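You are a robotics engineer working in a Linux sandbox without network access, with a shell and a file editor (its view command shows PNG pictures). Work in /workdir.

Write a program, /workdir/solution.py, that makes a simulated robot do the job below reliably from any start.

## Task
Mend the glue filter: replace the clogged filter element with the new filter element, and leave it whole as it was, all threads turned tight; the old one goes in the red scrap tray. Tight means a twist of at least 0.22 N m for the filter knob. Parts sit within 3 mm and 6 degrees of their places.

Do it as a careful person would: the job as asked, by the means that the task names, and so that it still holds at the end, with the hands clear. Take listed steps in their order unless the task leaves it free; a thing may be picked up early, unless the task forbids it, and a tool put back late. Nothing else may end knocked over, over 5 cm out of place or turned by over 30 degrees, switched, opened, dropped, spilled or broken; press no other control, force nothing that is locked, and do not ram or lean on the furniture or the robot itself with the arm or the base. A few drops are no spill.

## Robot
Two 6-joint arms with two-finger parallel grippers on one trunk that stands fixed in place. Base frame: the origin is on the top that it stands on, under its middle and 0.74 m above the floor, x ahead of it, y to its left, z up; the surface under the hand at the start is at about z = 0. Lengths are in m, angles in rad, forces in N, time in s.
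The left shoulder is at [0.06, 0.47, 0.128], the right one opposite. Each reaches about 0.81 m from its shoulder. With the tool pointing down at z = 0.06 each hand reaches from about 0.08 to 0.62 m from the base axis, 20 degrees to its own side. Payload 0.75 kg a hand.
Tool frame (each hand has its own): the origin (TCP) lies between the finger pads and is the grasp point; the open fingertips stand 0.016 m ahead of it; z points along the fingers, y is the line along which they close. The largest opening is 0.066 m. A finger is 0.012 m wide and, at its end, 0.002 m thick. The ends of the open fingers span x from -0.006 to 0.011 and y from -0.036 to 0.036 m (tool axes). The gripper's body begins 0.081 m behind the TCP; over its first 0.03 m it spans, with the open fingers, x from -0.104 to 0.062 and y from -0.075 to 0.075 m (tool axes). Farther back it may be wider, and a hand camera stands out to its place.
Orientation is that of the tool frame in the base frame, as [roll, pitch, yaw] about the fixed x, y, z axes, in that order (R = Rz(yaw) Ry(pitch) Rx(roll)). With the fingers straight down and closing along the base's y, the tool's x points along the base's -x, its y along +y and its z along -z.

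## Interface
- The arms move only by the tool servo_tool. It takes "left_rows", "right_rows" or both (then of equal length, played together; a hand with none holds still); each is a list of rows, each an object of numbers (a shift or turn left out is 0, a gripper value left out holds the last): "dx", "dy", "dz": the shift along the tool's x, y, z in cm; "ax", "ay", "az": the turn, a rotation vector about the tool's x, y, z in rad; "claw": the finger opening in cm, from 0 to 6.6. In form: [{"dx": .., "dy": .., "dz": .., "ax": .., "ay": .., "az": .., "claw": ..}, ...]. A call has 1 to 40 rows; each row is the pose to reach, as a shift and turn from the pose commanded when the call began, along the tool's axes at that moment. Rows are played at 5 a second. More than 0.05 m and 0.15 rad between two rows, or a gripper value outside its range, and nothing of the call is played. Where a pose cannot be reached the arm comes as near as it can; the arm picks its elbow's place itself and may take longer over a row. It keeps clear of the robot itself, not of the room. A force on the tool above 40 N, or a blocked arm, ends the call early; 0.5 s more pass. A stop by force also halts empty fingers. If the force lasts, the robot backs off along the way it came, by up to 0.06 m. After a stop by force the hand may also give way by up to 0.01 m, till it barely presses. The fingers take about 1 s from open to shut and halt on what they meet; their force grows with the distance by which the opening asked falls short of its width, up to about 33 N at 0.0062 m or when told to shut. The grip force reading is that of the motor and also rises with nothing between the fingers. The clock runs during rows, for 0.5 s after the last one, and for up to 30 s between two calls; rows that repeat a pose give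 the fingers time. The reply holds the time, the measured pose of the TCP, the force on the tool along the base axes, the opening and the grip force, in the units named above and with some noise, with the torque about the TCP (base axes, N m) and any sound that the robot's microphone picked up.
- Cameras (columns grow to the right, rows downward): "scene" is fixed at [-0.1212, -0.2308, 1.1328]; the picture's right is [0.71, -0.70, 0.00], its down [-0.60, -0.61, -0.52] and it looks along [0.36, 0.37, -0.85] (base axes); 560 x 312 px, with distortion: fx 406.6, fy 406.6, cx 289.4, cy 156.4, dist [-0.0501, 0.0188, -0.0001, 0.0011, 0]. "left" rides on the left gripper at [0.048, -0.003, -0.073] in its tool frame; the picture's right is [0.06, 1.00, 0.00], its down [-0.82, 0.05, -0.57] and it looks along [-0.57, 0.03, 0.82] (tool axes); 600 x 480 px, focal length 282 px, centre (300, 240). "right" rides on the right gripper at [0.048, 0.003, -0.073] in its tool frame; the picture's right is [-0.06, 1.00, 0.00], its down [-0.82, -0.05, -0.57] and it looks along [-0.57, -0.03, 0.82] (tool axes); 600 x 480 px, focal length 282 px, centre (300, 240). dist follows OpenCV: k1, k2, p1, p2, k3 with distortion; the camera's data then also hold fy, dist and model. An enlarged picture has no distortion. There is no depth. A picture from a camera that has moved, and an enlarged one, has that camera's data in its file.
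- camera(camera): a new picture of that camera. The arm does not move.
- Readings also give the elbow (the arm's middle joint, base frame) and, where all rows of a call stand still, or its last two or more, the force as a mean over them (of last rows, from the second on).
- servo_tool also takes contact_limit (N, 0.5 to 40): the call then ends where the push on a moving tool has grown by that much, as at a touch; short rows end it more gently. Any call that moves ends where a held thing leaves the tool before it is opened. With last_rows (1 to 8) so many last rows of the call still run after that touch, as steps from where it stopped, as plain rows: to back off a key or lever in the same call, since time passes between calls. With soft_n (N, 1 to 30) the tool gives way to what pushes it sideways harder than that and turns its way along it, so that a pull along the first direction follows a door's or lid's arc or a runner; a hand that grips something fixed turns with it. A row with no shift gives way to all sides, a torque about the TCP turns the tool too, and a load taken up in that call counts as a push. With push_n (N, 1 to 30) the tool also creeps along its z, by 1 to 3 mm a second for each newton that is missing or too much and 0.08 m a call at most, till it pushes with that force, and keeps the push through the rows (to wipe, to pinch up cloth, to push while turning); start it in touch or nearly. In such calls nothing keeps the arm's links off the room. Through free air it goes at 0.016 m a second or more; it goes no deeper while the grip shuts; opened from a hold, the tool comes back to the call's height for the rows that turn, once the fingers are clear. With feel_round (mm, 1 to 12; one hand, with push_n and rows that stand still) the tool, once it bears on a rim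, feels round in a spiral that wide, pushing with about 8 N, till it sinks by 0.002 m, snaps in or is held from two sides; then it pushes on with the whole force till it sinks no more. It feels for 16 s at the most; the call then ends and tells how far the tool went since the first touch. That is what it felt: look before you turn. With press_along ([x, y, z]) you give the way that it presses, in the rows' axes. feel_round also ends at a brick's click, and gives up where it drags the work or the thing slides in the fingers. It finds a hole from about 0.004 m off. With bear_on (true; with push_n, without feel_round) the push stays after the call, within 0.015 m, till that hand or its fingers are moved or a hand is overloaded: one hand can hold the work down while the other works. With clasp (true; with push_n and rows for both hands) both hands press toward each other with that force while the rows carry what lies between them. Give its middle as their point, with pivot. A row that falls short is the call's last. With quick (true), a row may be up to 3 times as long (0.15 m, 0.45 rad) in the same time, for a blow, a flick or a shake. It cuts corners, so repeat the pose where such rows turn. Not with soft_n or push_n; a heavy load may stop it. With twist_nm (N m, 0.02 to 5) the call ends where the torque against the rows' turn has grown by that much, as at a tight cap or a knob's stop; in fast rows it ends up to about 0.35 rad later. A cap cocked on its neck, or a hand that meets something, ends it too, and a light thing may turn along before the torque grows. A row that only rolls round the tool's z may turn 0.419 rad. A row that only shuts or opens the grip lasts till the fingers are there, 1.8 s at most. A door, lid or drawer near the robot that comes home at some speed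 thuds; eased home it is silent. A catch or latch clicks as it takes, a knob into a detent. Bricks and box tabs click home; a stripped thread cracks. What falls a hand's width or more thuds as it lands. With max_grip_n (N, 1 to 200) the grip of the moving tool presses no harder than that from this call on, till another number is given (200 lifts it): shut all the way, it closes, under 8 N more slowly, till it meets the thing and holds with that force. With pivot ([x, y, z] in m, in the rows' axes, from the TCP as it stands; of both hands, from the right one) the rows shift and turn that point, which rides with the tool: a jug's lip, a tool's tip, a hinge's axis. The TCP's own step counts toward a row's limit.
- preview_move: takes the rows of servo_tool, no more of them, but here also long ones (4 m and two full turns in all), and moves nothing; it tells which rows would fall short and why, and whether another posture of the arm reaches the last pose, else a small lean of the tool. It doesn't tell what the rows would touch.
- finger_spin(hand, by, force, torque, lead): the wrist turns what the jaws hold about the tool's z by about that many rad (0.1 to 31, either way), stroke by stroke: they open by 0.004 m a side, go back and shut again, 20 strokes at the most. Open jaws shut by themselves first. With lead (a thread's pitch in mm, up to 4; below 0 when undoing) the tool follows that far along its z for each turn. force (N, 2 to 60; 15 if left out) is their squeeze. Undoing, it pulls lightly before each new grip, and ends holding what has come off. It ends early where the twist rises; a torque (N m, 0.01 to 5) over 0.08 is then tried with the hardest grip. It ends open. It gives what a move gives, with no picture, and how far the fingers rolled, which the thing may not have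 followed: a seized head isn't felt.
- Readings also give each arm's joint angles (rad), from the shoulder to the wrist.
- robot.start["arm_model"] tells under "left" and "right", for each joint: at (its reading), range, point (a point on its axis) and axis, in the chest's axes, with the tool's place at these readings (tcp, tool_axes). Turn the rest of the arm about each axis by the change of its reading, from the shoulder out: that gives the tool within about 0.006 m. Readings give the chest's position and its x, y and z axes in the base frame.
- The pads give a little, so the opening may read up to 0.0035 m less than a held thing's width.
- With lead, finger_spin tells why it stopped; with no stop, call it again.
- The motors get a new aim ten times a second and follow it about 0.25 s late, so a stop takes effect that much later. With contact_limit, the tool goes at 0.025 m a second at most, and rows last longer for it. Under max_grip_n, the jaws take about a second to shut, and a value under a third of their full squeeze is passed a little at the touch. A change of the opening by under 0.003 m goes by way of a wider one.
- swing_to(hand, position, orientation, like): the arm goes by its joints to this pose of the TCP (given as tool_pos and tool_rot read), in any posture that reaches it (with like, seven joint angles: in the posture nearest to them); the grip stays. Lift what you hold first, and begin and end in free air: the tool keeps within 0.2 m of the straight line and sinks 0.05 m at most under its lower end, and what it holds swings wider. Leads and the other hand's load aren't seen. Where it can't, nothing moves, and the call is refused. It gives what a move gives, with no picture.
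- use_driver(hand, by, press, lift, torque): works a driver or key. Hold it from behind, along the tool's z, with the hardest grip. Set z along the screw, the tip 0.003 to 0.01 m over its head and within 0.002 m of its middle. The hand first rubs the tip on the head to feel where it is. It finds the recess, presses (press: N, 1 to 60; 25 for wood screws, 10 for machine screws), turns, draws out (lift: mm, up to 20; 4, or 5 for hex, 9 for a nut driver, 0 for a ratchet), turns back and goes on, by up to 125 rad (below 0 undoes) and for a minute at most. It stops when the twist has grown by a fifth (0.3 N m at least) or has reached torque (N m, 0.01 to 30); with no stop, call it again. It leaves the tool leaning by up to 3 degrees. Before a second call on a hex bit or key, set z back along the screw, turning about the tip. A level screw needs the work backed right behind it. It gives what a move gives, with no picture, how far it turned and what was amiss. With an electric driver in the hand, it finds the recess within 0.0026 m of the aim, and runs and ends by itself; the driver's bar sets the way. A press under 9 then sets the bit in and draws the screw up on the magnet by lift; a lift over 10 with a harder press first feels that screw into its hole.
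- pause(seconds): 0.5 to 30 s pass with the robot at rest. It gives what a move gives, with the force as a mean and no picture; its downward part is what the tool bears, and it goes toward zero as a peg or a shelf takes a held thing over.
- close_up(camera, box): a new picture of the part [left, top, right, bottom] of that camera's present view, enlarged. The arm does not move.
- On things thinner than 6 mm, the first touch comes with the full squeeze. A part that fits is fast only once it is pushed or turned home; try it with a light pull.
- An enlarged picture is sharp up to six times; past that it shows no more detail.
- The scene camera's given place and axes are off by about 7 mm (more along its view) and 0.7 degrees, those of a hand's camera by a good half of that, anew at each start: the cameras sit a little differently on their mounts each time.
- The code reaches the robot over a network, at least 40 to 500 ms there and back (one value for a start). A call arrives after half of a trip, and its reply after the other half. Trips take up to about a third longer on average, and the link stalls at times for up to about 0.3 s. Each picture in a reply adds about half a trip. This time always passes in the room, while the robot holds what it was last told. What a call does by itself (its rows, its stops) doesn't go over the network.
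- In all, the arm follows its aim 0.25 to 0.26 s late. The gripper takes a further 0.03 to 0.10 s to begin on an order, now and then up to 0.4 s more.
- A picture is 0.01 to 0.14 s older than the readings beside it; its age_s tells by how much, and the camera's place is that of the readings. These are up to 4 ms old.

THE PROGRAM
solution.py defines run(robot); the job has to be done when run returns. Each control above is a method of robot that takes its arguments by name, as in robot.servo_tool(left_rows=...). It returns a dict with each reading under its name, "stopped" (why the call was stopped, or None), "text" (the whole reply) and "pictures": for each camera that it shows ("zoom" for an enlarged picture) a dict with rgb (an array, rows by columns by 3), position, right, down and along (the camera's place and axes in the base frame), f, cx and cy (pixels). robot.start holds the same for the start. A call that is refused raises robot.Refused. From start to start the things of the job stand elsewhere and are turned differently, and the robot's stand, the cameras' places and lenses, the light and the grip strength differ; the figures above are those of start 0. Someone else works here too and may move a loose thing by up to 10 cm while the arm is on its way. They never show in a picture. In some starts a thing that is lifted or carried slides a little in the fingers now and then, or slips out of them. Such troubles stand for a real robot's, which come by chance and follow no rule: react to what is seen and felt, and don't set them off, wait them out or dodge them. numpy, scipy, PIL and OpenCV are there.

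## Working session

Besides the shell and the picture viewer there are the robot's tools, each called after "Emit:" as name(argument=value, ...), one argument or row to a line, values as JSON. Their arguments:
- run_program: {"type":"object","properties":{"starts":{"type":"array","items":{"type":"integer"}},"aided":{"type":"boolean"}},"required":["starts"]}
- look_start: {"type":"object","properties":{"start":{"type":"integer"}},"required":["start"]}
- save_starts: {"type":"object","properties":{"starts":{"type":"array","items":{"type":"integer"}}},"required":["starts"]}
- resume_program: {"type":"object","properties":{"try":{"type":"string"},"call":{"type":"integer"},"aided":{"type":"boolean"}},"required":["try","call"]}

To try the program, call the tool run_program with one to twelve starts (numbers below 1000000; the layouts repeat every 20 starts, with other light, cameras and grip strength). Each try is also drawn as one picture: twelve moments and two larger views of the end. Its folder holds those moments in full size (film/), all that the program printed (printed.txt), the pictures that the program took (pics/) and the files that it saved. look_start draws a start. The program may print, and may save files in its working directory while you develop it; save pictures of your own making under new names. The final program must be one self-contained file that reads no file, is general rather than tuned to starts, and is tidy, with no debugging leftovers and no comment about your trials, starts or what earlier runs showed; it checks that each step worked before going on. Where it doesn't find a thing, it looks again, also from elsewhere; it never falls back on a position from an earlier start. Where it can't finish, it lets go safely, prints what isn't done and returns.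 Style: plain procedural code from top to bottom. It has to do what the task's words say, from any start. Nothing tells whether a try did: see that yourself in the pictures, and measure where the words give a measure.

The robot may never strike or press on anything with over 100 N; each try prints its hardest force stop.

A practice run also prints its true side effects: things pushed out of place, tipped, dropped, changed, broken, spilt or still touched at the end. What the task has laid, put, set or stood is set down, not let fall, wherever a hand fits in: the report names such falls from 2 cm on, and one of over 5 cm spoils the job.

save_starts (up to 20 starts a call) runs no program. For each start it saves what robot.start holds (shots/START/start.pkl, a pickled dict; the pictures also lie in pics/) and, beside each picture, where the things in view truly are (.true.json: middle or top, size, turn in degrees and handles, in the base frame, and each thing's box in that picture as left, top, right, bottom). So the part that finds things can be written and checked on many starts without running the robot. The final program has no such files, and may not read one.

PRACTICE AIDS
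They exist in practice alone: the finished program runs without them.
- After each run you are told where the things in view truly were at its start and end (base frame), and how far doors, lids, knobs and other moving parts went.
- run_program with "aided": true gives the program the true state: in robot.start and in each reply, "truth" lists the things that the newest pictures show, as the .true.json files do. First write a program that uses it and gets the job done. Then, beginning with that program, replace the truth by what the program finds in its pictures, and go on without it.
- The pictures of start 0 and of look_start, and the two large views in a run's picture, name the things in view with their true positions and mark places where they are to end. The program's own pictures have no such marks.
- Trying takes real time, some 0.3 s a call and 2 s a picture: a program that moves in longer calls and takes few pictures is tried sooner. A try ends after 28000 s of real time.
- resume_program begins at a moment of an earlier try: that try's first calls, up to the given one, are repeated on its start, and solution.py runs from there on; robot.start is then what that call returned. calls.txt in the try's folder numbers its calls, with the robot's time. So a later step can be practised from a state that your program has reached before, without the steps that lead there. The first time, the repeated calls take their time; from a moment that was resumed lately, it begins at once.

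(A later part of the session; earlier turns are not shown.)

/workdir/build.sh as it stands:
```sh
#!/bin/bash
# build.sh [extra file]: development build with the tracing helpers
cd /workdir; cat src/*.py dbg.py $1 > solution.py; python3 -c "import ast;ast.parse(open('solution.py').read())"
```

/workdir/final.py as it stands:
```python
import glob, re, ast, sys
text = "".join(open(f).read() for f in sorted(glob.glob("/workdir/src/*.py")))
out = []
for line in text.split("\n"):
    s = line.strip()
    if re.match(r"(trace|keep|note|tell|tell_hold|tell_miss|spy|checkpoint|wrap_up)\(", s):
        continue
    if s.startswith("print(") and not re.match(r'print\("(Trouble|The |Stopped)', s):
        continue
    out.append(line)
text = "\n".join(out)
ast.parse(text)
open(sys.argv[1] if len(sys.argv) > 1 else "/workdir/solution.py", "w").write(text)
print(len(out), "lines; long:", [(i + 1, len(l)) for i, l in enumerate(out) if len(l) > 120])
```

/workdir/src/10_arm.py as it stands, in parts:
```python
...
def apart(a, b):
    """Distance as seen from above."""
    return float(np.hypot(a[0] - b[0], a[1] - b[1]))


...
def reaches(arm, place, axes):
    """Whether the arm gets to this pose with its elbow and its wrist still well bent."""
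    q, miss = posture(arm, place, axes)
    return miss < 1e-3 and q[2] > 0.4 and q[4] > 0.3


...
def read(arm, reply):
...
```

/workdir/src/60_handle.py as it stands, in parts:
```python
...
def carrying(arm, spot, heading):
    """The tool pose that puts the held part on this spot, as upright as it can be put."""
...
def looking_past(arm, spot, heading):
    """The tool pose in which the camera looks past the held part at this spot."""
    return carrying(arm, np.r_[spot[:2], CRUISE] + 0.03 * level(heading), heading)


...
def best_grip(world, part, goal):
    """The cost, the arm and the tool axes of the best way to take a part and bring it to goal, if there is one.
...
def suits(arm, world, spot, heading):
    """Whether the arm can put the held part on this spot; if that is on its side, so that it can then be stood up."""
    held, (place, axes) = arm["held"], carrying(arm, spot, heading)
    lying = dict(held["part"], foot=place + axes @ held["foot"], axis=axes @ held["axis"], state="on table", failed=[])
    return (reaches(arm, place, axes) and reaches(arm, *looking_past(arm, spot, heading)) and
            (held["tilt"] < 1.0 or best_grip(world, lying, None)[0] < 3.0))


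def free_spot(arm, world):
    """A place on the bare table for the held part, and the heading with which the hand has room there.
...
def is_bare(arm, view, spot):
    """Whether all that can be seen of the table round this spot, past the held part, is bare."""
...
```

```bash
cd /workdir; cat src/60_handle.py
```

```text
# ---------------------------------------------------------------- taking and putting

SWINGS = np.array([0.0, 0.4, -0.4, 0.8, -0.8, 1.2, -1.2, 1.6, -1.6])


def has_fallen(axis):
    return axis[2] < 0.9


def grip_place(part, axes):
    """Where the tool has to be for the fingertips to pinch a part. The knob goes on the wrist's own axis.
    A fallen part goes a little deeper, as far as the table allows."""
    if has_fallen(part["axis"]):
        tips = part["foot"] + part["waist"] * part["axis"] + 0.005 * axes[:, 2]
        return np.r_[tips[:2], max(tips[2], 0.002 + 0.006 * abs(axes[2, 0]))] - axes @ FINGERTIP
    return part["foot"] + part["pinch"] * part["axis"] - axes @ (FINGERTIP * [part["name"] != "knob", 1, 1])


def width_of(part):
    return 2 * radius_of(part) if has_fallen(part["axis"]) else part["width"]


def gape(part):
    return min(width_of(part) + 0.016, WIDEST)


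def carrying(arm, spot, heading):
    """The tool pose that puts the held part on this spot, as upright as it can be put."""
    held = arm["held"]
    swing = np.arctan2(held["axis"][0], -held["axis"][2])
    axes = pointing_down(heading, -swing)
    axes = tipping(axes @ held["axis"]).T @ axes @ turn([0.0, -np.copysign(held["tilt"], swing), 0.0])
    axis = axes @ held["axis"]
    foot = spot - np.r_[axis[:2] * height(held["part"]) / 2, span_of(held["part"], axis)[0]]
    return foot - axes @ held["foot"], axes


def hold_of(part, foot, axis, place, axes):
    """How a part sits in a hand with this pose, and with what tilt it will be put down. The hand can lean only
    so far over the table; a part that would not tip upright from there is laid on its side."""
    held = {"part": part, "foot": axes.T @ (foot - place), "axis": axes.T @ axis}
    safe = 0.7 * np.arctan2(part["shape"][0][0], height(part) / 2)
    for held["tilt"] in np.r_[np.arange(0.0, safe, 0.1), np.arange(np.pi / 2, np.pi, 0.1)]:
        if body_height(hand_points(WIDEST), *carrying({"held": held}, np.zeros(3), 0.0)) > 0.012:
            break
    return held


def looking_past(arm, spot, heading):
    """The tool pose in which the camera looks past the held part at this spot."""
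    return carrying(arm, np.r_[spot[:2], CRUISE] + 0.03 * level(heading), heading)


def is_askew(arm):
    return -arm["held"]["axis"][2] < 0.85


def held_pose(arm):
    place, axes = tool_pose(arm)
    return place + axes @ arm["held"]["foot"], axes @ arm["held"]["axis"]


def note_hold(arm, part, foot, axis):
    arm["held"], part["state"] = hold_of(part, foot, axis, *tool_pose(arm)), "held"


def check_hold(arm, view=None):
    """See how the part sits between the fingers now; if it isn't as it was, try it slid and swung about them."""
    part, (place, axes) = arm["held"]["part"], tool_pose(arm)
    (foot, axis), tips, ways = held_pose(arm), place + axes @ FINGERTIP, axes.T[[0, 2]]
    best = see(arm, part, foot, axis, (0.002, 0.002, 0.05), ways, 0.008, view)
    if best[2] < 0.45:
        view = hand_view(arm)
        poses = [best]
        for swing in (turn(axes[:, 1] * angle) for angle in np.arange(-1.2, 1.3, 0.15)):
            found = see(arm, part, tips + swing @ (foot - tips), swing @ axis, (0.005, 0.005, 0.1), ways, 0.04, view)
            if found[2] > 0.5 and np.linalg.norm(np.cross(tips - found[0], found[1])) < 0.7 * radius_of(part):
                poses.append(found)
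        best = max(poses, key=lambda pose: pose[2] - 0.25 * angle_between(pose[1], axis))
    if best[2] < 0.3:
        raise RuntimeError("the %s is not seen between the fingers" % part["name"])
    note_hold(arm, part, *best[:2])
    tell_hold(arm)


def grips(arm, part):
    """Ways to take a part, as (cost, tool axes). Over a fallen one the hand best leans toward its top."""
    if not has_fallen(part["axis"]):
        return [(4 * lean + 0.3 * abs(swing), tipping(part["axis"]) @ pointing_down(bearing(arm, part["foot"]) + swing, lean))
                for lean in (0.0, 0.15, 0.3, 0.45) for swing in SWINGS]
    yaws = np.arange(16) * np.pi / 8 if part["axis"][2] < -0.95 else [np.arctan2(part["axis"][1], part["axis"][0])]
    ways = []
    for yaw, side, lean in itertools.product(yaws, (-1, 1), (-0.8, -0.4, 0.0, 0.3, 0.45, 0.6, 0.7, 0.8, 0.9)):
        axes = pointing_down(yaw + np.pi * (side > 0), side * lean)
        tilt = hold_of(part, part["foot"], part["axis"], grip_place(part, axes), axes)["tilt"]
        ways.append((2 * tilt + 0.3 * abs(lean - 0.7), axes))
    return ways


def way_in(part, axes):
    """The pose from which the open fingers go straight on to their grip, clear of the part and of the rod."""
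    way = UP if has_fallen(part["axis"]) else part["axis"]
    top = max(part["foot"][2] + span_of(part, part["axis"])[1], ROD_TOP * (part["state"] == "on rod"))
    place = grip_place(part, axes)
    return place + way * (top + 0.018 - (place + axes @ FINGERTIP)[2]), axes


def headroom(part):
    """How far above its grip the hand has to get: to lift a part off the rod, or to look down on one that stands."""
    if part["state"] == "on rod":
        return ROD_TOP + 0.012 - part["foot"][2]
    return max(CRUISE, height(part) + 0.05) - part["pinch"] if is_standing(part) else 0.06


def can_bring(arm, world, part, axes, goal):
    """Whether an arm that grips a part with these tool axes can lift it and stand it on the goal, or on the table."""
    place = grip_place(part, axes)
    for stop in (place, way_in(part, axes)[0], place + headroom(part) * UP):
        if clearance(robot_feet(world), hand_points(gape(part)), stop, axes) < 0.0 or not reaches(arm, stop, axes):
            return False
    holding = {"held": hold_of(part, part["foot"], part["axis"], place, axes)}
    return goal is None or has_fallen(part["axis"]) or reaches(arm, *carrying(holding, goal, bearing(arm, goal)))


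def best_grip(world, part, goal):
    """The cost, the arm and the tool axes of the best way to take a part and bring it to goal, if there is one.
    Of grips that went wrong before, it thinks less."""
    stack = ["filter"] + [name for name, other in world["parts"].items() if other["state"] == "on rod"]
    things = obstacles(world, stack if part["state"] == "on rod" else [part["name"]])
    points, choices = hand_points(gape(part)), []
    for rank, arm in enumerate(world["arms"]):
        for cost, axes in grips(arm, part):
            hand = points, grip_place(part, axes), axes
            want = max(0.02 - clearance(things, *hand), 0.0)
            cost += 0.5 * rank + 100 * want + 30 * overreach(arm, *hand)
            cost += sum(0.5 if np.linalg.norm(axes - other) < 0.3 else 0.1
                        for side, other in part["failed"] if side == arm["side"])
            if want < 0.05 and body_height(*hand) > 0.006:
                choices.append((cost, arm, axes))
    for cost, arm, axes in sorted(choices, key=lambda choice: choice[0]):
        if can_bring(arm, world, part, axes, goal):
            return cost, arm, axes
    return np.inf, None, None


def come_over(world, part, goal):
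    """Bring a hand high over a standing part, till a picture shows it and its neighbours where they are thought
    to be; gives the arm and the tool axes for the grip."""
    for _ in range(6):
        _, arm, axes = best_grip(world, part, goal)
        if arm is None:
            raise RuntimeError("no arm can take the %s where it is" % part["name"])
        make_way(arm, world)
        part["trying"] = [(arm["side"], axes)]
        if not is_standing(part):
            return arm, axes
        travel(arm, world, grip_place(part, axes) + headroom(part) * UP, axes, gape(part))
        before = obstacles(world)
        if part["name"] not in take_stock(world, hand_view(arm)):
            find(world, part)
            make_way(arm, world)
        if np.abs(before - obstacles(world)).max() < 0.006:
            return arm, axes
    raise RuntimeError("the %s does not stay where it is" % part["name"])


def hover(world, part, goal):
    """Bring open fingers just above a part and see from there how it lies; gives the arm and the tool axes."""
    for _ in range(3):
        arm, axes = come_over(world, part, goal)
        travel(arm, world, *way_in(part, axes), gape(part))
        if is_seated(part):
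            foot, axis, share = see(arm, part, part["foot"], UP, (0.001, 0.001, 0.01), [UP], 0.002)
        else:
            spread = (0.005, 0.001, 0.01) if is_standing(part) else (0.005, 0.005, 0.1)
            foot, axis, share = see(arm, part, part["foot"], part["axis"], spread, np.eye(3)[:2])
        if share < 0.4 or is_standing(part) and foot[2] > 0.005:
            break
        before = part["axis"]
        if not is_seated(part):
            note_pose(world, part, foot, axis)
        if angle_between(before, part["axis"]) < 0.15:
            return arm, axes
    raise RuntimeError("the %s is not where it was" % part["name"])


def reach_for(world, part, goal=None):
    """Bring open fingers round a part, going by what the hand's camera sees of it."""
    arm, axes = hover(world, part, goal)
    settle(arm, *way_in(part, axes), 0.002, 0.004)
    place = grip_place(part, axes)
    tell_miss(arm, "hover", place, axes)
    if not lower(arm, place + 0.0005 * UP, axes, 0.007):
        raise RuntimeError("the fingers met something on the way down to the %s" % part["name"])
    tell_miss(arm, "down", place, axes)
    settle(arm, place, axes, 0.0015, 0.0015, 4)
    tell_miss(arm, "settled", place, axes)
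    return arm


def grip(arm, part):
    """Shut the fingers, which brings the part to the middle between them."""
    jaws(arm, 0.0, part["squeeze"])
    tell(arm, "grip")
    if not has_hold(arm, part):
        raise RuntimeError("the fingers did not close on the %s" % part["name"])
    place, axes = tool_pose(arm)
    note_hold(arm, part, part["foot"] + axes[:, 1] * (axes[:, 1] @ (place - grip_place(part, axes))), part["axis"])
    part["trying"] = []


def lift(arm, z):
    """Raise the held part straight up till its foot is at z."""
    part, place = arm["held"]["part"], tool_pose(arm)[0]
    if not move(arm, place + (z - held_pose(arm)[0][2]) * UP, step=0.008, free=False):
        raise RuntimeError("the %s did not come up with the fingers" % part["name"])
    tell(arm, "lifted")


def take(world, part, goal=None):
    """Pick a part up, unless it is held already; gives the arm that holds it."""
    for arm in world["arms"]:
        if arm["held"] is not None:
            return arm
    arm = reach_for(world, part, goal)
    on_rod, askew = part["state"] == "on rod", part["axis"][2] < 1.0
    grip(arm, part)
    check_hold(arm)
    z, across = held_pose(arm)[0][2], tool_pose(arm)[1][:, 1]
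    if on_rod and askew:
        move(arm, *carrying(arm, world["site"] + (z + 0.004) * UP, np.arctan2(-across[0], across[1])), 0.002, free=False)
    lift(arm, ROD_TOP + 0.01 if on_rod else z + (0.06 if askew else 0.015))
    return arm


def let_go(arm, state):
    """Open the fingers and draw them back off the part."""
    part, (place, axes) = arm["held"]["part"], tool_pose(arm)
    opening = gape(part)
    part.update(zip(("foot", "axis"), held_pose(arm)), state=state, fell=False)
    arm["held"] = None
    jaws(arm, opening)
    top = max(part["foot"][2] + span_of(part, part["axis"])[1], ROD_TOP * (state == "on rod")) + 0.018
    move(arm, place + (top - (place + axes @ FINGERTIP)[2]) * UP, step=0.01)


def suits(arm, world, spot, heading):
    """Whether the arm can put the held part on this spot; if that is on its side, so that it can then be stood up."""
    held, (place, axes) = arm["held"], carrying(arm, spot, heading)
    lying = dict(held["part"], foot=place + axes @ held["foot"], axis=axes @ held["axis"], state="on table", failed=[])
    return (reaches(arm, place, axes) and reaches(arm, *looking_past(arm, spot, heading)) and
            (held["tilt"] < 1.0 or best_grip(world, lying, None)[0] < 3.0))


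def free_spot(arm, world):
    """A place on the bare table for the held part, and the heading with which the hand has room there.
    Low parts go close together; a tall one, which would be in the hand's way, goes apart from them."""
    part, things, choices = arm["held"]["part"], obstacles(world), []
    points, home = hand_points(gape(part)), world["site"] + 0.18 * unit((arm["base"] - world["site"]) * [1, 1, 0])
    swings, strip = (np.arange(-2.8, 2.9, 0.4), 0.6 * STRIP) if is_askew(arm) else (SWINGS, STRIP)
    for spot, bare in zip(world["spots"] * [1, 1, 0], world["spots"][:, 2]):
        gap = np.min(np.linalg.norm(things[:, :2] - spot[:2], axis=1) - things[:, 2]) - radius_of(part)
        away = abs(apart(spot, home) - (0.15 if height(part) > 0.08 else 0.0)) - min(bare, 0.04 + radius_of(part))
        at_hand = pole_gap(points, spot + CRUISE * UP, pointing_down(bearing(arm, spot))) > 0.015
        for swing in swings if gap > 0.015 and at_hand else ():
            heading = bearing(arm, spot) + swing
            hand = points, *carrying(arm, spot, heading)
            room, cost = clearance(things, *hand), away + 0.02 * abs(swing) + 2 * overreach(arm, *hand, strip)
            if room > 0.01:
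                choices.append((cost - 3 * min(room, 0.018) - 3 * min(gap, 0.025), spot, heading))
    for _, spot, heading in sorted(choices, key=lambda choice: choice[0]):
        if apart(spot, arm["base"]) < 0.48 and suits(arm, world, spot, heading):
            return spot, heading
    raise RuntimeError("there is no free place for the %s" % part["name"])


def is_bare(arm, view, spot):
    """Whether all that can be seen of the table round this spot, past the held part, is bare."""
    part, (foot, axis) = arm["held"]["part"], held_pose(arm)
    shifts = lattice(0.05, 0.002, np.eye(3)[:2])
    points = spot + shifts[np.linalg.norm(shifts, axis=1) < radius_of(part) + 0.018]
    hull, frame = (radius_of(part) + 0.003, -0.003, height(part) + 0.003, None), tipping(axis)
    pixels = project(view, points[~covered((points - foot) @ frame, (view["eye"] - foot) @ frame, hull, False)])[None]
    print("  bare", pixels.shape[1], len(points), np.sum(sample(tint(view, "table"), pixels, 1.0) < 0.3))
    return np.sum(sample(tint(view, "table"), pixels, 1.0) < 0.3) < 20


def look_down(arm, world, spot, heading):
    """Carry the held part over a spot and take a picture."""
    travel(arm, world, *looking_past(arm, spot, heading))
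    view = hand_view(arm)
    check_hold(arm, view)
    take_stock(world, view)
    return view


def bring_down(arm, spot, heading):
    """Lower the held part on to a spot; it gets there early if it has slid in the fingers."""
    if not lower(arm, *carrying(arm, spot, heading), 0.005):
        check_hold(arm)
        if tool_pose(arm)[0][2] > carrying(arm, spot, heading)[0][2] + 0.005:
            raise RuntimeError("something is under the %s" % arm["held"]["part"]["name"])
    tell_miss(arm, "brought down", *carrying(arm, spot, heading))


def set_down(arm, world, spot, heading, state):
    """Put the held part on a spot, let it go, and see how it has come to rest."""
    part, upright = arm["held"]["part"], arm["held"]["tilt"] < 1.0
    travel(arm, world, *carrying(arm, spot + 0.02 * UP, heading))
    bring_down(arm, spot - 0.0005 * UP, heading)
    let_go(arm, state)
    foot, _, share = see(arm, part, np.r_[middle_of(part)[:2], spot[2]], UP, (0.005, 0.001, 0.01), np.eye(3)[:2])
    if upright and share > 0.4 and foot[2] < spot[2] + 0.005:
        part.update(foot=np.r_[foot[:2], spot[2]], axis=UP)
    else:
        rise_clear(arm, world)
        find(world, part)


def put_aside(arm, world):
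    for _ in range(5):
        spot, heading = free_spot(arm, world)
        view = look_down(arm, world, spot, heading)
        room = clearance(obstacles(world), hand_points(gape(arm["held"]["part"]), arm["held"]), *carrying(arm, spot, heading))
        if room > 0.008 and is_bare(arm, view, spot):
            return set_down(arm, world, spot, heading, "on table")
        world["spots"] = world["spots"][np.linalg.norm(world["spots"][:, :2] - spot[:2], axis=1) > 0.02]
    raise RuntimeError("no place is free for the %s" % arm["held"]["part"]["name"])


def put_in_tray(arm, world):
    for _ in range(4):
        heading = bearing(arm, world["tray"])
        score, tray = tray_in(look_down(arm, world, world["tray"], heading), world["tray"], 0.1)
        print("  tray", score, tray, world["tray"])
        if score < 0.6:
            find_tray(world)
            make_way(arm, world)
            continue
        moved, world["tray"] = apart(tray, world["tray"]), tray
        if moved < 0.03:
            return set_down(arm, world, tray, heading, "in tray")
    raise RuntimeError("the tray does not stay where it is")


def put_on_rod(arm, world):
    """Lower the held part over the rod to its seat, easing it through each narrow place."""
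    part, site = arm["held"]["part"], world["site"]
    heading = bearing(arm, site)
    travel(arm, world, *carrying(arm, site + (ROD_TOP + 0.012) * UP, heading))
    check_hold(arm)
    for gate in part["gates"]:
        for offset in [np.zeros(3)] + [0.0015 * level(heading + k * np.pi / 2) for k in (0, 2, 1, 3)]:
            before = carrying(arm, site + offset + (gate + 0.004) * UP, heading)
            move(arm, *before, 0.007, free=gate == ROD_TOP)
            tell_miss(arm, "before", *before)
            settle(arm, *before, 0.0005, 0.0015, 5)
            tell_miss(arm, "settled", *before)
            through = carrying(arm, site + offset + (gate - 0.004) * UP, heading)
            move(arm, *through, 0.002, free=False)
            tell_miss(arm, "through", *through)
            check_hold(arm)
            if held_pose(arm)[0][2] < gate - 0.002:
                break
        else:
            raise RuntimeError("the %s does not go over the rod" % part["name"])
    bring_down(arm, site + part.get("rest", part["seat"]) * UP, heading)
    let_go(arm, "on rod")
    if not find_on_rod(arm, world, part) or not is_seated(part):
        raise RuntimeError("the %s is not on its seat" % part["name"])
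```

```bash
cd /workdir; cat src/70_knob.py src/80_job.py; cat dbg.py; cat t_plan2.py
```

```text
# ---------------------------------------------------------------- the knob

def wrist(arm):
    """The wrist's angle, clockwise as seen from above."""
    return arm["clockwise"] * arm["q"][5]


def roll_range(arm, world):
    """The span of wrist angles, round the present one, in which the hand keeps clear."""
    things, points, ends = obstacles(world, ["filter"] + list(PARTS)), hand_points(WIDEST), []
    for limit in arm["range"][5]:
        end = arm["q"][5]
        for angle in np.linspace(end, limit - 0.2 * np.sign(limit), 30):
            if clearance(things, points, *true_forward(arm, np.r_[arm["q"][:5], angle])[:2]) < 0.015:
                break
            end = angle
        ends.append(arm["clockwise"] * end)
    return sorted(ends)


def roll(arm, aim, by, step=0.4, **options):
    angles = np.linspace(0.0, arm["clockwise"] * by, int(abs(by) / step) + 2)
    return play(arm, [aim + angle * np.eye(6)[5] for angle in angles], **options)


def twist(arm, by, step=0.4, **options):
    """Turn the gripped knob, clockwise if by is over 0, with the arm bearing lightly the way that the thread goes."""
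    place, axes = tool_pose(arm)
    goal = inverse(arm, place - np.sign(by) * PITCH * UP, axes, arm["q"])[0]
    middle, half = friction_band(arm, goal)
    return roll(arm, goal + middle + 0.5 * np.sign(np.round((goal - arm["q"]) / 0.0014)) * half, by, step, **options)


def new_grip(arm, knob, angle):
    """Open the fingers, roll the wrist to this angle, and take the knob again."""
    play(arm, [arm["q"] + friction_band(arm, arm["q"])[0]])
    jaws(arm, gape(knob))
    roll(arm, arm["aim"], angle - wrist(arm))
    axes = tool_pose(arm)[1]
    axes = turn(np.cross(axes[:, 2], -UP)) @ axes
    tell_miss(arm, "regrip", grip_place(knob, axes), axes)
    settle(arm, grip_place(knob, axes), axes, 0.002, 0.002, 3)
    jaws(arm, 0.0, knob["squeeze"])
    if not has_hold(arm, knob):
        raise RuntimeError("the fingers did not close on the knob")


def follow_thread(knob, by):
    """Note the knob's height after a clockwise turn."""
    z = np.clip(knob["foot"][2] - by * PITCH / (2 * np.pi), knob["seat"], knob["rest"])
    knob["foot"] = np.r_[knob["foot"][:2], z]


def twist_felt(arm):
    return arm["reply"][arm["side"] + "_moment"][2]


def unscrew(world, knob):
    """Undo the knob stroke by stroke, till it comes up with a light pull; gives the arm that holds it."""
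    arm = reach_for(world, knob)
    low, high = roll_range(arm, world)
    print("range", low, high)
    for _ in range(int(80 / max(high - low, 1.0))):
        new_grip(arm, knob, high)
        if not twist(arm, low - high):
            raise RuntimeError("the hand was stopped in turning the knob")
        follow_thread(knob, wrist(arm) - high)
        tell(arm, "twisted")
        if knob["foot"][2] > knob["rest"] - 0.0015:
            start = tool_pose(arm)[0]
            move(arm, start + 0.003 * UP, step=0.002, free=False)
            rise = tool_pose(arm)[0][2] - start[2]
            tell(arm, "rise %.1f" % (rise * 1000))
            if rise > 0.002:
                note_hold(arm, knob, knob["foot"] + rise * UP, UP)
                check_hold(arm)
                lift(arm, ROD_TOP + 0.008)
                return arm
    raise RuntimeError("the knob does not come off")


def turn_tight(arm, friction):
    """Turn the knob on in small steps for as long as it resists; whether the twist has come to be enough."""
    firm = 0
    for count in range(20):
        roll(arm, arm["aim"], 0.01 if firm else 0.05)
        tell(arm, "tighten")
        felt = twist_felt(arm) - friction
        firm = firm + 1 if felt > TIGHT else 0
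        if firm == 2 or count >= 3 and felt < 0.05:
            break
    return firm == 2


def screw_on(world, knob):
    """Run the knob down stroke by stroke, and turn it tight where it meets resistance."""
    arm = reach_for(world, knob)
    low, high = roll_range(arm, world)
    idle, tight = [], False
    for _ in range(int(80 / max(high - low, 1.0)) + 4):
        new_grip(arm, knob, low)
        near_seat = knob["foot"][2] < knob["seat"] + 0.003
        if twist(arm, high - low, 0.2 if near_seat else 0.4, twist_nm=0.2 if near_seat else 0.3):
            idle.append(twist_felt(arm))
        follow_thread(knob, wrist(arm) - low)
        tell(arm, "screwed %.1f" % (knob["foot"][2] * 1000))
        friction = np.clip(np.median(idle), 0.05, 0.2) if idle else 0.1
        if arm["stopped"] or twist_felt(arm) > friction + 0.1:
            new_grip(arm, knob, max(low, min(wrist(arm), high - 1.2)))
            tight = turn_tight(arm, friction)
            if tight:
                break
    play(arm, [arm["q"] + friction_band(arm, arm["q"])[0]])
    note_hold(arm, knob, knob["foot"], UP)
    let_go(arm, "on rod")
    if not tight or not find_on_rod(arm, world, knob) or knob["foot"][2] > knob["seat"] + 0.0025:
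        raise RuntimeError("the knob is not tight on its seat")


# ---------------------------------------------------------------- the job

def recover(world, part):
    """After a mishap, raise the hands and find out where the part has got to."""
    part["failed"] += part["trying"]
    for arm in world["arms"]:
        if arm["held"] is None and arm["opening"] < gape(part) - 0.003:
            jaws(arm, gape(part))
        rise_clear(arm, world)
    if part["state"] != "held":
        find(world, part)


def fetch(world, part, goal):
    """Take a part for a goal; one that sits askew in the fingers is first stood on the table and taken anew."""
    for _ in range(5):
        arm = take(world, part, goal)
        if not is_askew(arm):
            return arm
        put_aside(arm, world)
    raise RuntimeError("the %s does not stand up" % part["name"])


def take_off(world, part):
    if part["name"] == "knob" and part["state"] == "on rod":
        unscrew(world, part)
    for _ in range(5):
        if is_standing(part) and min(apart(part["foot"], world[place]) for place in ("site", "tray")) > 0.1:
            return
        put_aside(take(world, part), world)
    raise RuntimeError("the %s does not stand up" % part["name"])


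def scrap(world, part):
    if part["state"] != "in tray":
        put_in_tray(fetch(world, part, world["tray"] + CRUISE * UP), world)
    if part["state"] != "in tray":
        raise RuntimeError("the %s has not stayed in the tray" % part["name"])


def put_on(world, part):
    if not is_seated(part):
        put_on_rod(fetch(world, part, world["site"] + (ROD_TOP + 0.012) * UP), world)


def tighten(world, knob):
    put_on(world, knob)
    screw_on(world, knob)


def check_scrap(world, part):
    """See that the old element is still in the tray. If it got there by slipping, set it down properly."""
    scrap(world, part)
    arm = find_tray(world)
    share, foot, axis = poses_near(arm, world, part, middle_of(part))[0]
    if share < 0.5:
        raise RuntimeError("the %s is not where it was put" % part["name"])
    note_pose(world, part, foot, axis)
    if part["fell"]:
        fetch(world, part, world["tray"] + CRUISE * UP)
    scrap(world, part)


STEPS = ([(take_off, name, "taking off the " + name) for name in STACK[:0:-1]] +
         [(scrap, "old element", "putting the old element in the tray")] +
         [(put_on, name, "putting on the " + name) for name in ["new element"] + STACK[1:]] +
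         [(tighten, "knob", "tightening the knob"), (check_scrap, "old element", "a last look into the tray")])


def persist(world, step, part):
    """Do one step of the job; after a mishap, find the part and try again."""
    for attempt in range(7):
        try:
            if attempt:
                recover(world, part)
            return step(world, part)
        except (RuntimeError, world["robot"].Refused) as trouble:
            print("Trouble:", trouble)
    raise RuntimeError("it went wrong too often with the " + part["name"])


def lay_down(arm, world):
    """Get rid of a held part: on a free place if there is one, or else on whatever is under it."""
    try:
        put_aside(arm, world)
    except (RuntimeError, world["robot"].Refused):
        if arm["held"] is not None:
            move(arm, tool_pose(arm)[0] - held_pose(arm)[0][2] * UP, step=0.005, free=False, contact_limit=8)
            let_go(arm, "on table")


def withdraw(world):
    """Leave both hands empty and out of the way."""
    for arm in world["arms"]:
        try:
            if arm["held"] is not None:
                lay_down(arm, world)
            if not arm["resting"]:
                rise_clear(arm, world)
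                rest(arm, world)
        except (RuntimeError, world["robot"].Refused) as trouble:
            print("The %s arm stays where it is: %s" % (arm["side"], trouble))


def run(robot):
    spy(robot)
    world, steps = make_world(robot), list(STEPS)
    try:
        survey(world)
        get_ready(world)
        checkpoint(world, "ready")
        while steps:
            step, name, _ = steps[0]
            persist(world, step, world["parts"][name])
            checkpoint(world, steps[0][2])
            steps.pop(0)
        print("The filter has its new element and is tight; the old one is in the tray.")
    except (RuntimeError, robot.Refused) as trouble:
        print("Stopped, as %s. Not done: %s." % (trouble, ", ".join(words for _, _, words in steps)))
    finally:
        withdraw(world)
        wrap_up(world)


import pickle, time, os
np.set_printoptions(precision=4, suppress=True, linewidth=220)
TRACE = []; PICS = []; LOG = []
import builtins
def print(*a, **k):
    line = " ".join(str(x) for x in a)
    if line.startswith(("Trouble", "FAILED", "DONE", "Stopped", "The ")) or line.startswith("   !") and "torque grew" not in line: LOG.append("#%d " % LAST["calls"] + line[:150])
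    builtins.print(*a, file=open("log.txt", "a"))
def summary(): builtins.print("\n".join(LOG)); return ""
def trace(arm, tag, **kw):
    r = arm["reply"]; s = arm["side"]
    TRACE.append(dict(kw, tag=tag, side=s, q=arm["q"].copy(), aim=arm["aim"].copy(), bias=arm["friction"].copy(), t=r.get("t"), F=r.get(s+"_contact_force"), M=r.get(s+"_moment"), w=arm["opening"], g=r.get(s+"_gripper_force"), stopped=r["stopped"], pose=tool_pose(arm)))
    if tag == "play":
        extra = [l for l in r["text"].split("\n") if l and not l.startswith(("left", "right", "chest", "t:", "stops so far", "stopped"))]
        extra += [l for l in r["text"].split("\n") if "out of reach" in l]
        if extra or r["stopped"]: print("   !", s, r.get("t"), r["stopped"], extra)
def keep(arm, picture, view):
    PICS.append(dict(picture, rgb=cv2.imencode(".png", picture["rgb"])[1], side=arm["side"], q=view["q"], opening=arm["opening"], cal=arm["cal"].copy(), t=arm["reply"].get("t"), truth=LAST.get("truth"), held=None if arm["held"] is None else dict(arm["held"])))
LAST = {"calls": 0}
def spy(robot):
    for name in ("camera", "close_up", "servo_tool", "swing_to", "pause", "preview_move", "finger_spin"):
        def wrap(f, name):
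            def g(**k):
                LAST["calls"] += 1
                r = f(**k)
                if name in ("camera", "close_up"): LAST["truth"] = r.get("truth")
                return r
            return g
        setattr(robot, name, wrap(getattr(robot, name), name))
NAMES = {"knob": "filter knob", "washer": "fibre washer", "housing": "filter housing", "disc": "end disc", "gasket": "element gasket", "old element": "clogged filter element", "new element": "new filter element"}
def true_of(name):
    for t in LAST.get("truth") or []:
        if t["name"] == NAMES[name] and "centre" in t: return "TRUE %s foot %s tilt %s" % (t["centre"], t.get("foot_top_z"), t.get("tilt"))
    return ""
def tell(arm, tag=""):
    p, R = tool_pose(arm); r = arm["reply"]; s = arm["side"]
    print(tag, s, "t", r.get("t"), "p", np.round(p*1000, 1), "tilt", np.round(np.degrees(R[:2, 2]), 2), "w %.1f" % (arm["opening"]*1000), "g", r.get(s+"_gripper_force"), "F", r.get(s+"_contact_force"), "M", r.get(s+"_moment"), r["stopped"] or "")
def dump(**kw):
    for p in PICS:
        if isinstance(p["rgb"], np.ndarray) and p["rgb"].ndim == 3: p["rgb"] = cv2.imencode(".png", p["rgb"])[1]
    pickle.dump(dict(kw, trace=TRACE, pics=PICS), open("trace.pkl", "wb"))
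def note(arm, part, foot, axis, found):
    PICS[-1].update(part=part["name"], guess=(foot, axis), found=found, state=part["state"], call=LAST["calls"])
    print("  see #%d" % LAST["calls"], part["name"], part["state"], "foot", np.round(found[0]*1000, 1), "moved", np.round((found[0]-foot)*1000, 1), "tilt", np.round(np.degrees(found[1][:2]), 1), "share %.2f" % found[2], true_of(part["name"]))
def tell_hold(arm):
    print("  hold", np.round(arm["held"]["foot"]*1000, 1), np.round(np.degrees(arm["held"]["axis"][:2]), 1))
def tell_miss(arm, tag, place, axes):
    p, R = tool_pose(arm); r = arm["reply"]; s = arm["side"]
    print("  ", tag, s, "t", r.get("t"), "miss", np.round((p-place)*1000, 1), "deg", np.round(np.degrees(turn_of(R@axes.T)), 1), "F", r.get(s+"_contact_force"))
def checkpoint(world, tag):
    w = dict(world, robot=None, arms=[{k: v for k, v in a.items() if k not in ("robot", "views", "reply")} for a in world["arms"]], scene=dict(world["scene"], tints={}))
    pickle.dump(w, open("state_%d.pkl" % LAST["calls"], "wb")); print("== %s: call %d" % (tag, LAST["calls"]), flush=True)
def restore(robot, run, call):
    w = pickle.load(open("/workdir/runs/%s/state_%d.pkl" % (run, call), "rb")); w["robot"] = robot; LAST["calls"] = call
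    for a in w["arms"]:
        a["robot"] = robot; a["reply"] = robot.start
        if a["side"] + "_tool_pos" in robot.start: read(a, robot.start)
        a["stopped"] = None; a["clockwise"] = np.sign(a["axes"][5] @ a["tool"][:, 2])
        for n, p in w["parts"].items():
            p.update(PARTS[n]); p["failed"] = []; p.setdefault("trying", []); p.setdefault("fell", False)
            if p["state"] == "on table" and p["axis"][2] == 1 and p["foot"][2] < 0.003: p["foot"][2] = 0.0
    return w
def wrap_up(world):
    dump(site=world["site"], arms={a["side"]: {k: v for k, v in a.items() if k not in ("robot", "views", "reply")} for a in world["arms"]}); summary()
from t_plan import *
import lib, t_plan, time, collections
t_plan.VERB=len(sys.argv)>5
rng=np.random.default_rng(int(sys.argv[3])); name=sys.argv[2]
run,call={'10':('033_start38',144),'5':('033_start29',153),'15':('033_start37',244)}[sys.argv[1]]
res=collections.Counter(); GAP=[1,0]
_f=lib.follow
def fol(arm,path,claw=None,free=True,**o):
    P=hand_points(arm['opening'],arm['held'])
    for q in path:
        pose=true_forward(arm,q)[:2]; GAP[0]=min(GAP[0],pole_gap(P,*pose)); GAP[1]=max(GAP[1],overreach(arm,P,*pose))
    return _f(arm,path,claw,free,**o)
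lib.follow=fol
only=[int(x) for x in sys.argv[5:]]
for k in range(int(sys.argv[4])):
    w=world_of(run,call); h=w['parts'][name]
    yaw=rng.uniform(0,2*np.pi); ax=level(yaw) if not os.environ.get('DOWN') else -UP; r=radius_of(h)
    while True:
        mid=w['site']+rng.uniform(0.08,0.3)*level(rng.uniform(0,2*np.pi))+r*UP
        T=obstacles(w,[name]); sx=1 if sys.argv[1]!='5' else -1
        if (-0.1<mid[0]<0.3 if sx>0 else -0.1<mid[0]<0.2) and all(np.min(np.linalg.norm(T[:,:2]-(mid+s*ax*height(h)/2)[:2],axis=1)-T[:,2])>r*0.8 for s in (-0.6,0,0.6)): break
    if only and k not in only: continue
    mid[2]=r if ax[2]==0 else height(h)/2; h.update(foot=mid-ax*height(h)/2,axis=ax,state='on table'); STEP[0]=0; stage='choose'; t=time.time(); GAP[:]=1,0; spot=np.zeros(3); lean=room=0
    try:
        n=0; room=1
        while not is_standing(h):
            n+=1; stage='choose%d'%n
            if n>3: raise RuntimeError('loop')
            arm,axes=choose_grip(w,h,None); room=min(room,clearance(obstacles(w,[name]),hand_points(gape(h)),grip_place(h,axes),axes))
            make_way(arm,w); stage='in'
            travel(arm,w,*way_in(h,axes),gape(h)); move(arm,grip_place(h,axes),axes); note_hold(arm,h,h['foot'],h['axis'])
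            move(arm,tool_pose(arm)[0]+0.06*UP); stage='spot'
            spot,heading=free_spot(arm,w); stage='look'
            travel(arm,w,*looking_past(arm,spot,heading)); stage='down'
            travel(arm,w,*carrying(arm,spot+0.02*UP,heading)); move(arm,*carrying(arm,spot,heading))
            lean=np.degrees(np.arctan2(arm['held']['axis'][0],-arm['held']['axis'][2]))
            if arm['held']['tilt']<1: h.update(foot=spot,axis=UP,state='on table')
            else: h.update(zip(('foot','axis'),held_pose(arm)),state='on table')
            arm['held']=None
            move(arm,tool_pose(arm)[0]+(0.3*height(h)+0.018)*UP)
        stage='again'
        arm2,axes=choose_grip(w,h,w['site']+0.17*UP); make_way(arm2,w); travel(arm2,w,grip_place(h,axes)+0.11*UP,axes,0.066)
        out='pole' if GAP[0]<0 else 'ok' if room>0.003 else 'tight'
    except RuntimeError as e:
        out=stage+' '+str(e)[:35]
        if only: print([ (a['side'],np.round(a['q'],2),a['resting']) for a in w['arms']]); import traceback; traceback.print_exc()
    res[out]+=1
    if only: break
    if out!='ok' or n>1 or time.time()-t>10: print(k,'n',n,np.round(mid,2),round(np.degrees(yaw)),out,'room %.0f lean %.0f step %.2f pole %.0f over %.0f t %.1f'%(room*1000,lean,STEP[0],GAP[0]*1000,GAP[1]*1000,time.time()-t),'spot',np.round(spot,2))
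print(res)
if only:
    a=arm2; pl=grip_place(h,axes)+0.11*UP
    print(a['side'],np.round(a['q'],2),posture(a,pl,axes),np.round(axes,2))
    R=route_to(a,w,pl,axes,hand_points(0.066)); P=joint_path(a,R)
    for r,q in zip(R,P): print(np.round(r[0],3),np.round(q,2))
```

```bash
cd /workdir; cp -r src /tmp/src_042; python3 - <<'E'
p='src/60_handle.py'; s=open(p).read()
a=s.index('def suits('); b=s.index('def free_spot(')
s=s[:a]+'''def can_stand_up(arm, world, spot, heading):
    """Whether the held part, put on this spot, will stand there or can be stood up from there."""
    held, (place, axes) = arm["held"], carrying(arm, spot, heading)
    lying = dict(held["part"], foot=place + axes @ held["foot"], axis=axes @ held["axis"], state="on table", failed=[])
    return held["tilt"] < 1.0 or best_grip(world, lying, None)[0] < 3.0


'''+s[b:]
old=s[s.index('    for _, spot, heading in sorted(choices, key=lambda choice: choice[0]):\n        if apart(spot, arm["base"]) < 0.48'):s.index('def is_bare(')]
new='''    reachable = []
    for _, spot, heading in sorted(choices, key=lambda choice: choice[0]):
        poses = carrying(arm, spot, heading), looking_past(arm, spot, heading)
        if len(reachable) < 30 and apart(spot, arm["base"]) < 0.48 and all(reaches(arm, *pose) for pose in poses):
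            if can_stand_up(arm, world, spot, heading):
                return spot, heading
            reachable.append((spot, heading))
    if not reachable:
        raise RuntimeError("there is no free place for the %s" % part["name"])
    return reachable[0]


'''
s=s.replace(old,new); open(p,'w').write(s)
E
python3 final.py; ./build.sh; DOWN=1 timeout 500 python3 t_plan2.py 10 knob 1 12; python3 final.py >/dev/null
```

```text
1817 lines; long: [(726, 124), (788, 121), (980, 122), (1308, 126), (1445, 121), (1541, 126)]
0 n 2 [0.04 0.28 0.01] 184 ok room 18 lean 70 step 0.26 pole 56 over 0 t 8.5 spot [0.11 0.2  0.  ]
1 n 2 [-0.07  0.16  0.01] 152 ok room 18 lean 70 step 0.26 pole 56 over 0 t 9.9 spot [0.11 0.2  0.  ]
2 n 2 [0.05 0.19 0.01] 198 ok room 18 lean 70 step 0.26 pole 56 over 0 t 9.5 spot [0.11 0.2  0.  ]
3 n 2 [0.06 0.08 0.01] 284 ok room 9 lean 70 step 0.26 pole 35 over 0 t 10.7 spot [0.11 0.2  0.  ]
4 n 3 [ 0.15 -0.12  0.01] 73 ok room 10 lean 50 step 0.28 pole 15 over 0 t 19.7 spot [0.11 0.2  0.  ]
5 n 2 [ 0.1  -0.27  0.01] 101 ok room 3 lean -70 step 0.19 pole 37 over 0 t 9.5 spot [0.11 0.2  0.  ]
6 n 2 [0.22 0.14 0.01] 195 ok room 5 lean 67 step 0.11 pole 42 over 0 t 8.4 spot [0.11 0.2  0.  ]
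7 n 2 [0.29 0.15 0.01] 349 ok room 14 lean 67 step 0.10 pole 53 over 28 t 10.1 spot [0.11 0.2  0.  ]
8 n 2 [-0.04 -0.15  0.01] 224 ok room 3 lean -70 step 0.19 pole 37 over 0 t 11.9 spot [0.11 0.2  0.  ]
9 n 2 [0.06 0.   0.01] 330 tight room -17 lean 70 step 0.26 pole 22 over 0 t 8.5 spot [0.11 0.2  0.  ]
10 n 2 [-0.07 -0.13  0.01] 165 ok room 3 lean -70 step 0.22 pole 37 over 0 t 10.7 spot [0.11 0.2  0.  ]
11 n 2 [ 0.2  -0.08  0.01] 94 ok room 5 lean -70 step 0.22 pole 20 over 20 t 9.3 spot [ 0.11 -0.16  0.  ]
Counter({'ok': 11, 'tight': 1})
```

Emit:
run_program(
  starts=[160,161,162,163,164,165,166,169],
  aided=false,
)

```text
start 160: the program ran to its end; ended at 833 s after 420 calls; force stops 0; side effects: none; picture: runs/042_start160/film.png
truly, at the start (base frame, m): new filter element middle [0.262, 0.026, 0.03], turned -3.0 degrees; filter housing middle [0.148, 0.02, 0.087], turned -90.0 degrees; filter knob middle [0.148, 0.02, 0.155], turned -90.0 degrees; red scrap tray top [0.248, 0.3, 0.004], turned -90.0 degrees; red scrap tray middle [0.248, 0.3, 0.018], turned -90.0 degrees; leaflet middle [0.435, -0.025, 0.133], turned -90.0 degrees
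truly, at the end (base frame, m): filter housing middle [0.148, 0.021, 0.087], turned -91.0 degrees; filter knob middle [0.148, 0.02, 0.155], turned 124.0 degrees; clogged filter element middle [0.246, 0.298, 0.034], turned -54.0 degrees; red scrap tray top [0.248, 0.3, 0.004], turned -90.0 degrees; red scrap tray middle [0.248, 0.3, 0.018], turned -90.0 degrees
The filter has its new element and is tight; the old one is in the tray.

start 161: the program ran to its end; ended at 946 s after 424 calls; force stops 0; side effects: none; picture: runs/042_start161/film.png
truly, at the start (base frame, m): new filter element middle [0.107, -0.147, 0.03], turned -156.0 degrees; filter housing middle [0.148, 0.02, 0.087], turned -90.0 degrees; filter knob middle [0.148, 0.02, 0.155], turned -90.0 degrees; red scrap tray top [0.248, 0.3, 0.004], turned -90.0 degrees; red scrap tray middle [0.248, 0.3, 0.018], turned -90.0 degrees
truly, at the end (base frame, m): filter housing middle [0.148, 0.021, 0.087], turned -90.0 degrees; filter knob middle [0.148, 0.02, 0.155], turned 154.0 degrees; clogged filter element middle [0.245, 0.299, 0.034], turned -54.0 degrees; red scrap tray top [0.248, 0.3, 0.004], turned -90.0 degrees; red scrap tray middle [0.248, 0.3, 0.018], turned -90.0 degrees; leaflet middle [0.433, -0.09, 0.133], turned -75.0 degrees
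The filter has its new element and is tight; the old one is in the tray.

start 162: the program ran to its end; ended at 788 s after 396 calls; force stops 0; side effects: none; picture: runs/042_start162/film.png
truly, at the start (base frame, m): new filter element middle [0.262, -0.022, 0.03], turned 98.0 degrees; filter housing middle [0.148, 0.02, 0.087], turned -90.0 degrees; filter knob middle [0.148, 0.02, 0.155], turned -90.0 degrees; red scrap tray top [0.248, 0.3, 0.004], turned -90.0 degrees; red scrap tray middle [0.248, 0.3, 0.018], turned -90.0 degrees
truly, at the end (base frame, m): filter housing middle [0.147, 0.02, 0.087], turned -90.0 degrees; filter knob middle [0.148, 0.02, 0.155], turned 158.0 degrees; clogged filter element middle [0.25, 0.298, 0.034], turned -54.0 degrees; red scrap tray top [0.248, 0.3, 0.004], turned -90.0 degrees; red scrap tray middle [0.248, 0.3, 0.018], turned -90.0 degrees
The filter has its new element and is tight; the old one is in the tray.

start 163: the program ran to its end; ended at 781 s after 333 calls; force stops 2, the hardest at 47 N; side effects: none; picture: runs/042_start163/film.png
truly, at the start (base frame, m): new filter element middle [0.263, 0.131, 0.03], turned -152.0 degrees; filter housing middle [0.148, 0.07, 0.087], turned -90.0 degrees; filter knob middle [0.148, 0.07, 0.155], turned -90.0 degrees; red scrap tray top [0.248, 0.35, 0.004], turned -90.0 degrees; red scrap tray middle [0.248, 0.35, 0.018], turned -90.0 degrees; leaflet middle [0.465, 0.161, 0.133], turned -100.0 degrees
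truly, at the end (base frame, m): new filter element middle [0.148, 0.07, 0.073], turned -148.0 degrees; element gasket middle [0.146, 0.07, 0.156], turned -92.0 degrees; end disc middle [0.16, 0.215, 0.007], turned -105.0 degrees; filter housing middle [0.007, 0.141, 0.052], turned -112.0 degrees; fibre washer middle [0.076, 0.216, 0.003], turned -126.0 degrees; filter knob middle [0.112, 0.252, 0.012], turned 149.0 degrees; clogged filter element middle [0.241, 0.341, 0.034], turned -48.0 degrees; red scrap tray middle [0.248, 0.35, 0.018], turned -90.0 degrees; leaflet middle [0.465, 0.161, 0.133], turned -100.0 degrees
Trouble: the gasket has left the fingers
Trouble: the fingers met something on the way down to the gasket
Trouble: the gasket is not where it was
Trouble: the fingers met something on the way down to the gasket
Trouble: the fingers met something on the way down to the gasket
Trouble: the gasket has left the fingers
Trouble: the gasket is not where it was
Stopped, as it went wrong too often with the gasket. Not done: putting on the gasket, putting on the disc, putting on the housing, putting on the washer, putting on the knob, tightening the knob, a last look into the tray.

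start 164: the program ran to its end; ended at 826 s after 397 calls; force stops 0; side effects: none; picture: runs/042_start164/film.png
truly, at the start (base frame, m): new filter element middle [0.252, 0.031, 0.03], turned -153.0 degrees; filter housing middle [0.148, 0.02, 0.087], turned -90.0 degrees; fibre washer middle [0.148, 0.02, 0.141], turned -90.0 degrees; filter knob middle [0.148, 0.02, 0.155], turned -90.0 degrees; red scrap tray top [0.248, 0.3, 0.004], turned -90.0 degrees; red scrap tray middle [0.248, 0.3, 0.018], turned -90.0 degrees; leaflet middle [0.412, -0.014, 0.133], turned -89.0 degrees
truly, at the end (base frame, m): filter housing middle [0.147, 0.021, 0.087], turned -89.0 degrees; fibre washer middle [0.148, 0.02, 0.141], turned -91.0 degrees; filter knob middle [0.148, 0.02, 0.155], turned 148.0 degrees; clogged filter element middle [0.249, 0.296, 0.034], turned -53.0 degrees; red scrap tray top [0.248, 0.3, 0.004], turned -90.0 degrees; red scrap tray middle [0.248, 0.3, 0.018], turned -90.0 degrees
Trouble: the disc is not where it was
The filter has its new element and is tight; the old one is in the tray.

start 165: the program ran to its end; ended at 918 s after 474 calls; force stops 0; side effects: none; picture: runs/042_start165/film.png
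truly, at the start (base frame, m): new filter element middle [0.218, 0.114, 0.03], turned 170.0 degrees; filter housing middle [0.102, 0.03, 0.087], turned 90.0 degrees; filter knob middle [0.102, 0.03, 0.155], turned 90.0 degrees; red scrap tray top [0.002, -0.25, 0.004], turned 90.0 degrees; red scrap tray middle [0.002, -0.25, 0.018], turned 90.0 degrees
truly, at the end (base frame, m): filter housing middle [0.102, 0.03, 0.087], turned 20.0 degrees; fibre washer middle [0.102, 0.031, 0.141], turned 90.0 degrees; filter knob middle [0.102, 0.03, 0.155], turned -122.0 degrees; clogged filter element middle [0.002, -0.235, 0.034], turned 111.0 degrees; red scrap tray top [0.002, -0.25, 0.004], turned 90.0 degrees; red scrap tray middle [0.002, -0.25, 0.018], turned 90.0 degrees
The filter has its new element and is tight; the old one is in the tray.

start 166: the program ran to its end; ended at 779 s after 398 calls; force stops 0; side effects: none; picture: runs/042_start166/film.png
truly, at the start (base frame, m): new filter element middle [0.198, -0.09, 0.03], turned -125.0 degrees; filter housing middle [0.148, 0.07, 0.087], turned -90.0 degrees; filter knob middle [0.148, 0.07, 0.155], turned -90.0 degrees; red scrap tray top [0.248, 0.35, 0.004], turned -90.0 degrees; red scrap tray middle [0.248, 0.35, 0.018], turned -90.0 degrees
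truly, at the end (base frame, m): filter housing middle [0.148, 0.07, 0.087], turned -90.0 degrees; filter knob middle [0.148, 0.07, 0.155], turned 158.0 degrees; clogged filter element middle [0.245, 0.349, 0.034], turned -46.0 degrees; red scrap tray top [0.248, 0.35, 0.004], turned -90.0 degrees; red scrap tray middle [0.248, 0.35, 0.018], turned -90.0 degrees
Trouble: the gasket is not where it was
The filter has its new element and is tight; the old one is in the tray.

start 169: the program ran to its end; ended at 868 s after 446 calls; force stops 0; side effects: none; picture: runs/042_start169/film.png
truly, at the start (base frame, m): new filter element middle [0.238, 0.086, 0.03], turned 150.0 degrees; filter housing middle [0.102, 0.03, 0.087], turned 90.0 degrees; filter knob middle [0.102, 0.03, 0.155], turned 90.0 degrees; red scrap tray top [0.002, -0.25, 0.004], turned 90.0 degrees; red scrap tray middle [0.002, -0.25, 0.018], turned 90.0 degrees
truly, at the end (base frame, m): filter housing middle [0.102, 0.03, 0.087], turned 20.0 degrees; fibre washer middle [0.102, 0.03, 0.141], turned 89.0 degrees; filter knob middle [0.102, 0.03, 0.155], turned -50.0 degrees; clogged filter element middle [0.0, -0.234, 0.034], turned 111.0 degrees; red scrap tray top [0.002, -0.25, 0.004], turned 90.0 degrees; red scrap tray middle [0.002, -0.25, 0.018], turned 90.0 degrees
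The filter has its new element and is tight; the old one is in the tray.
```

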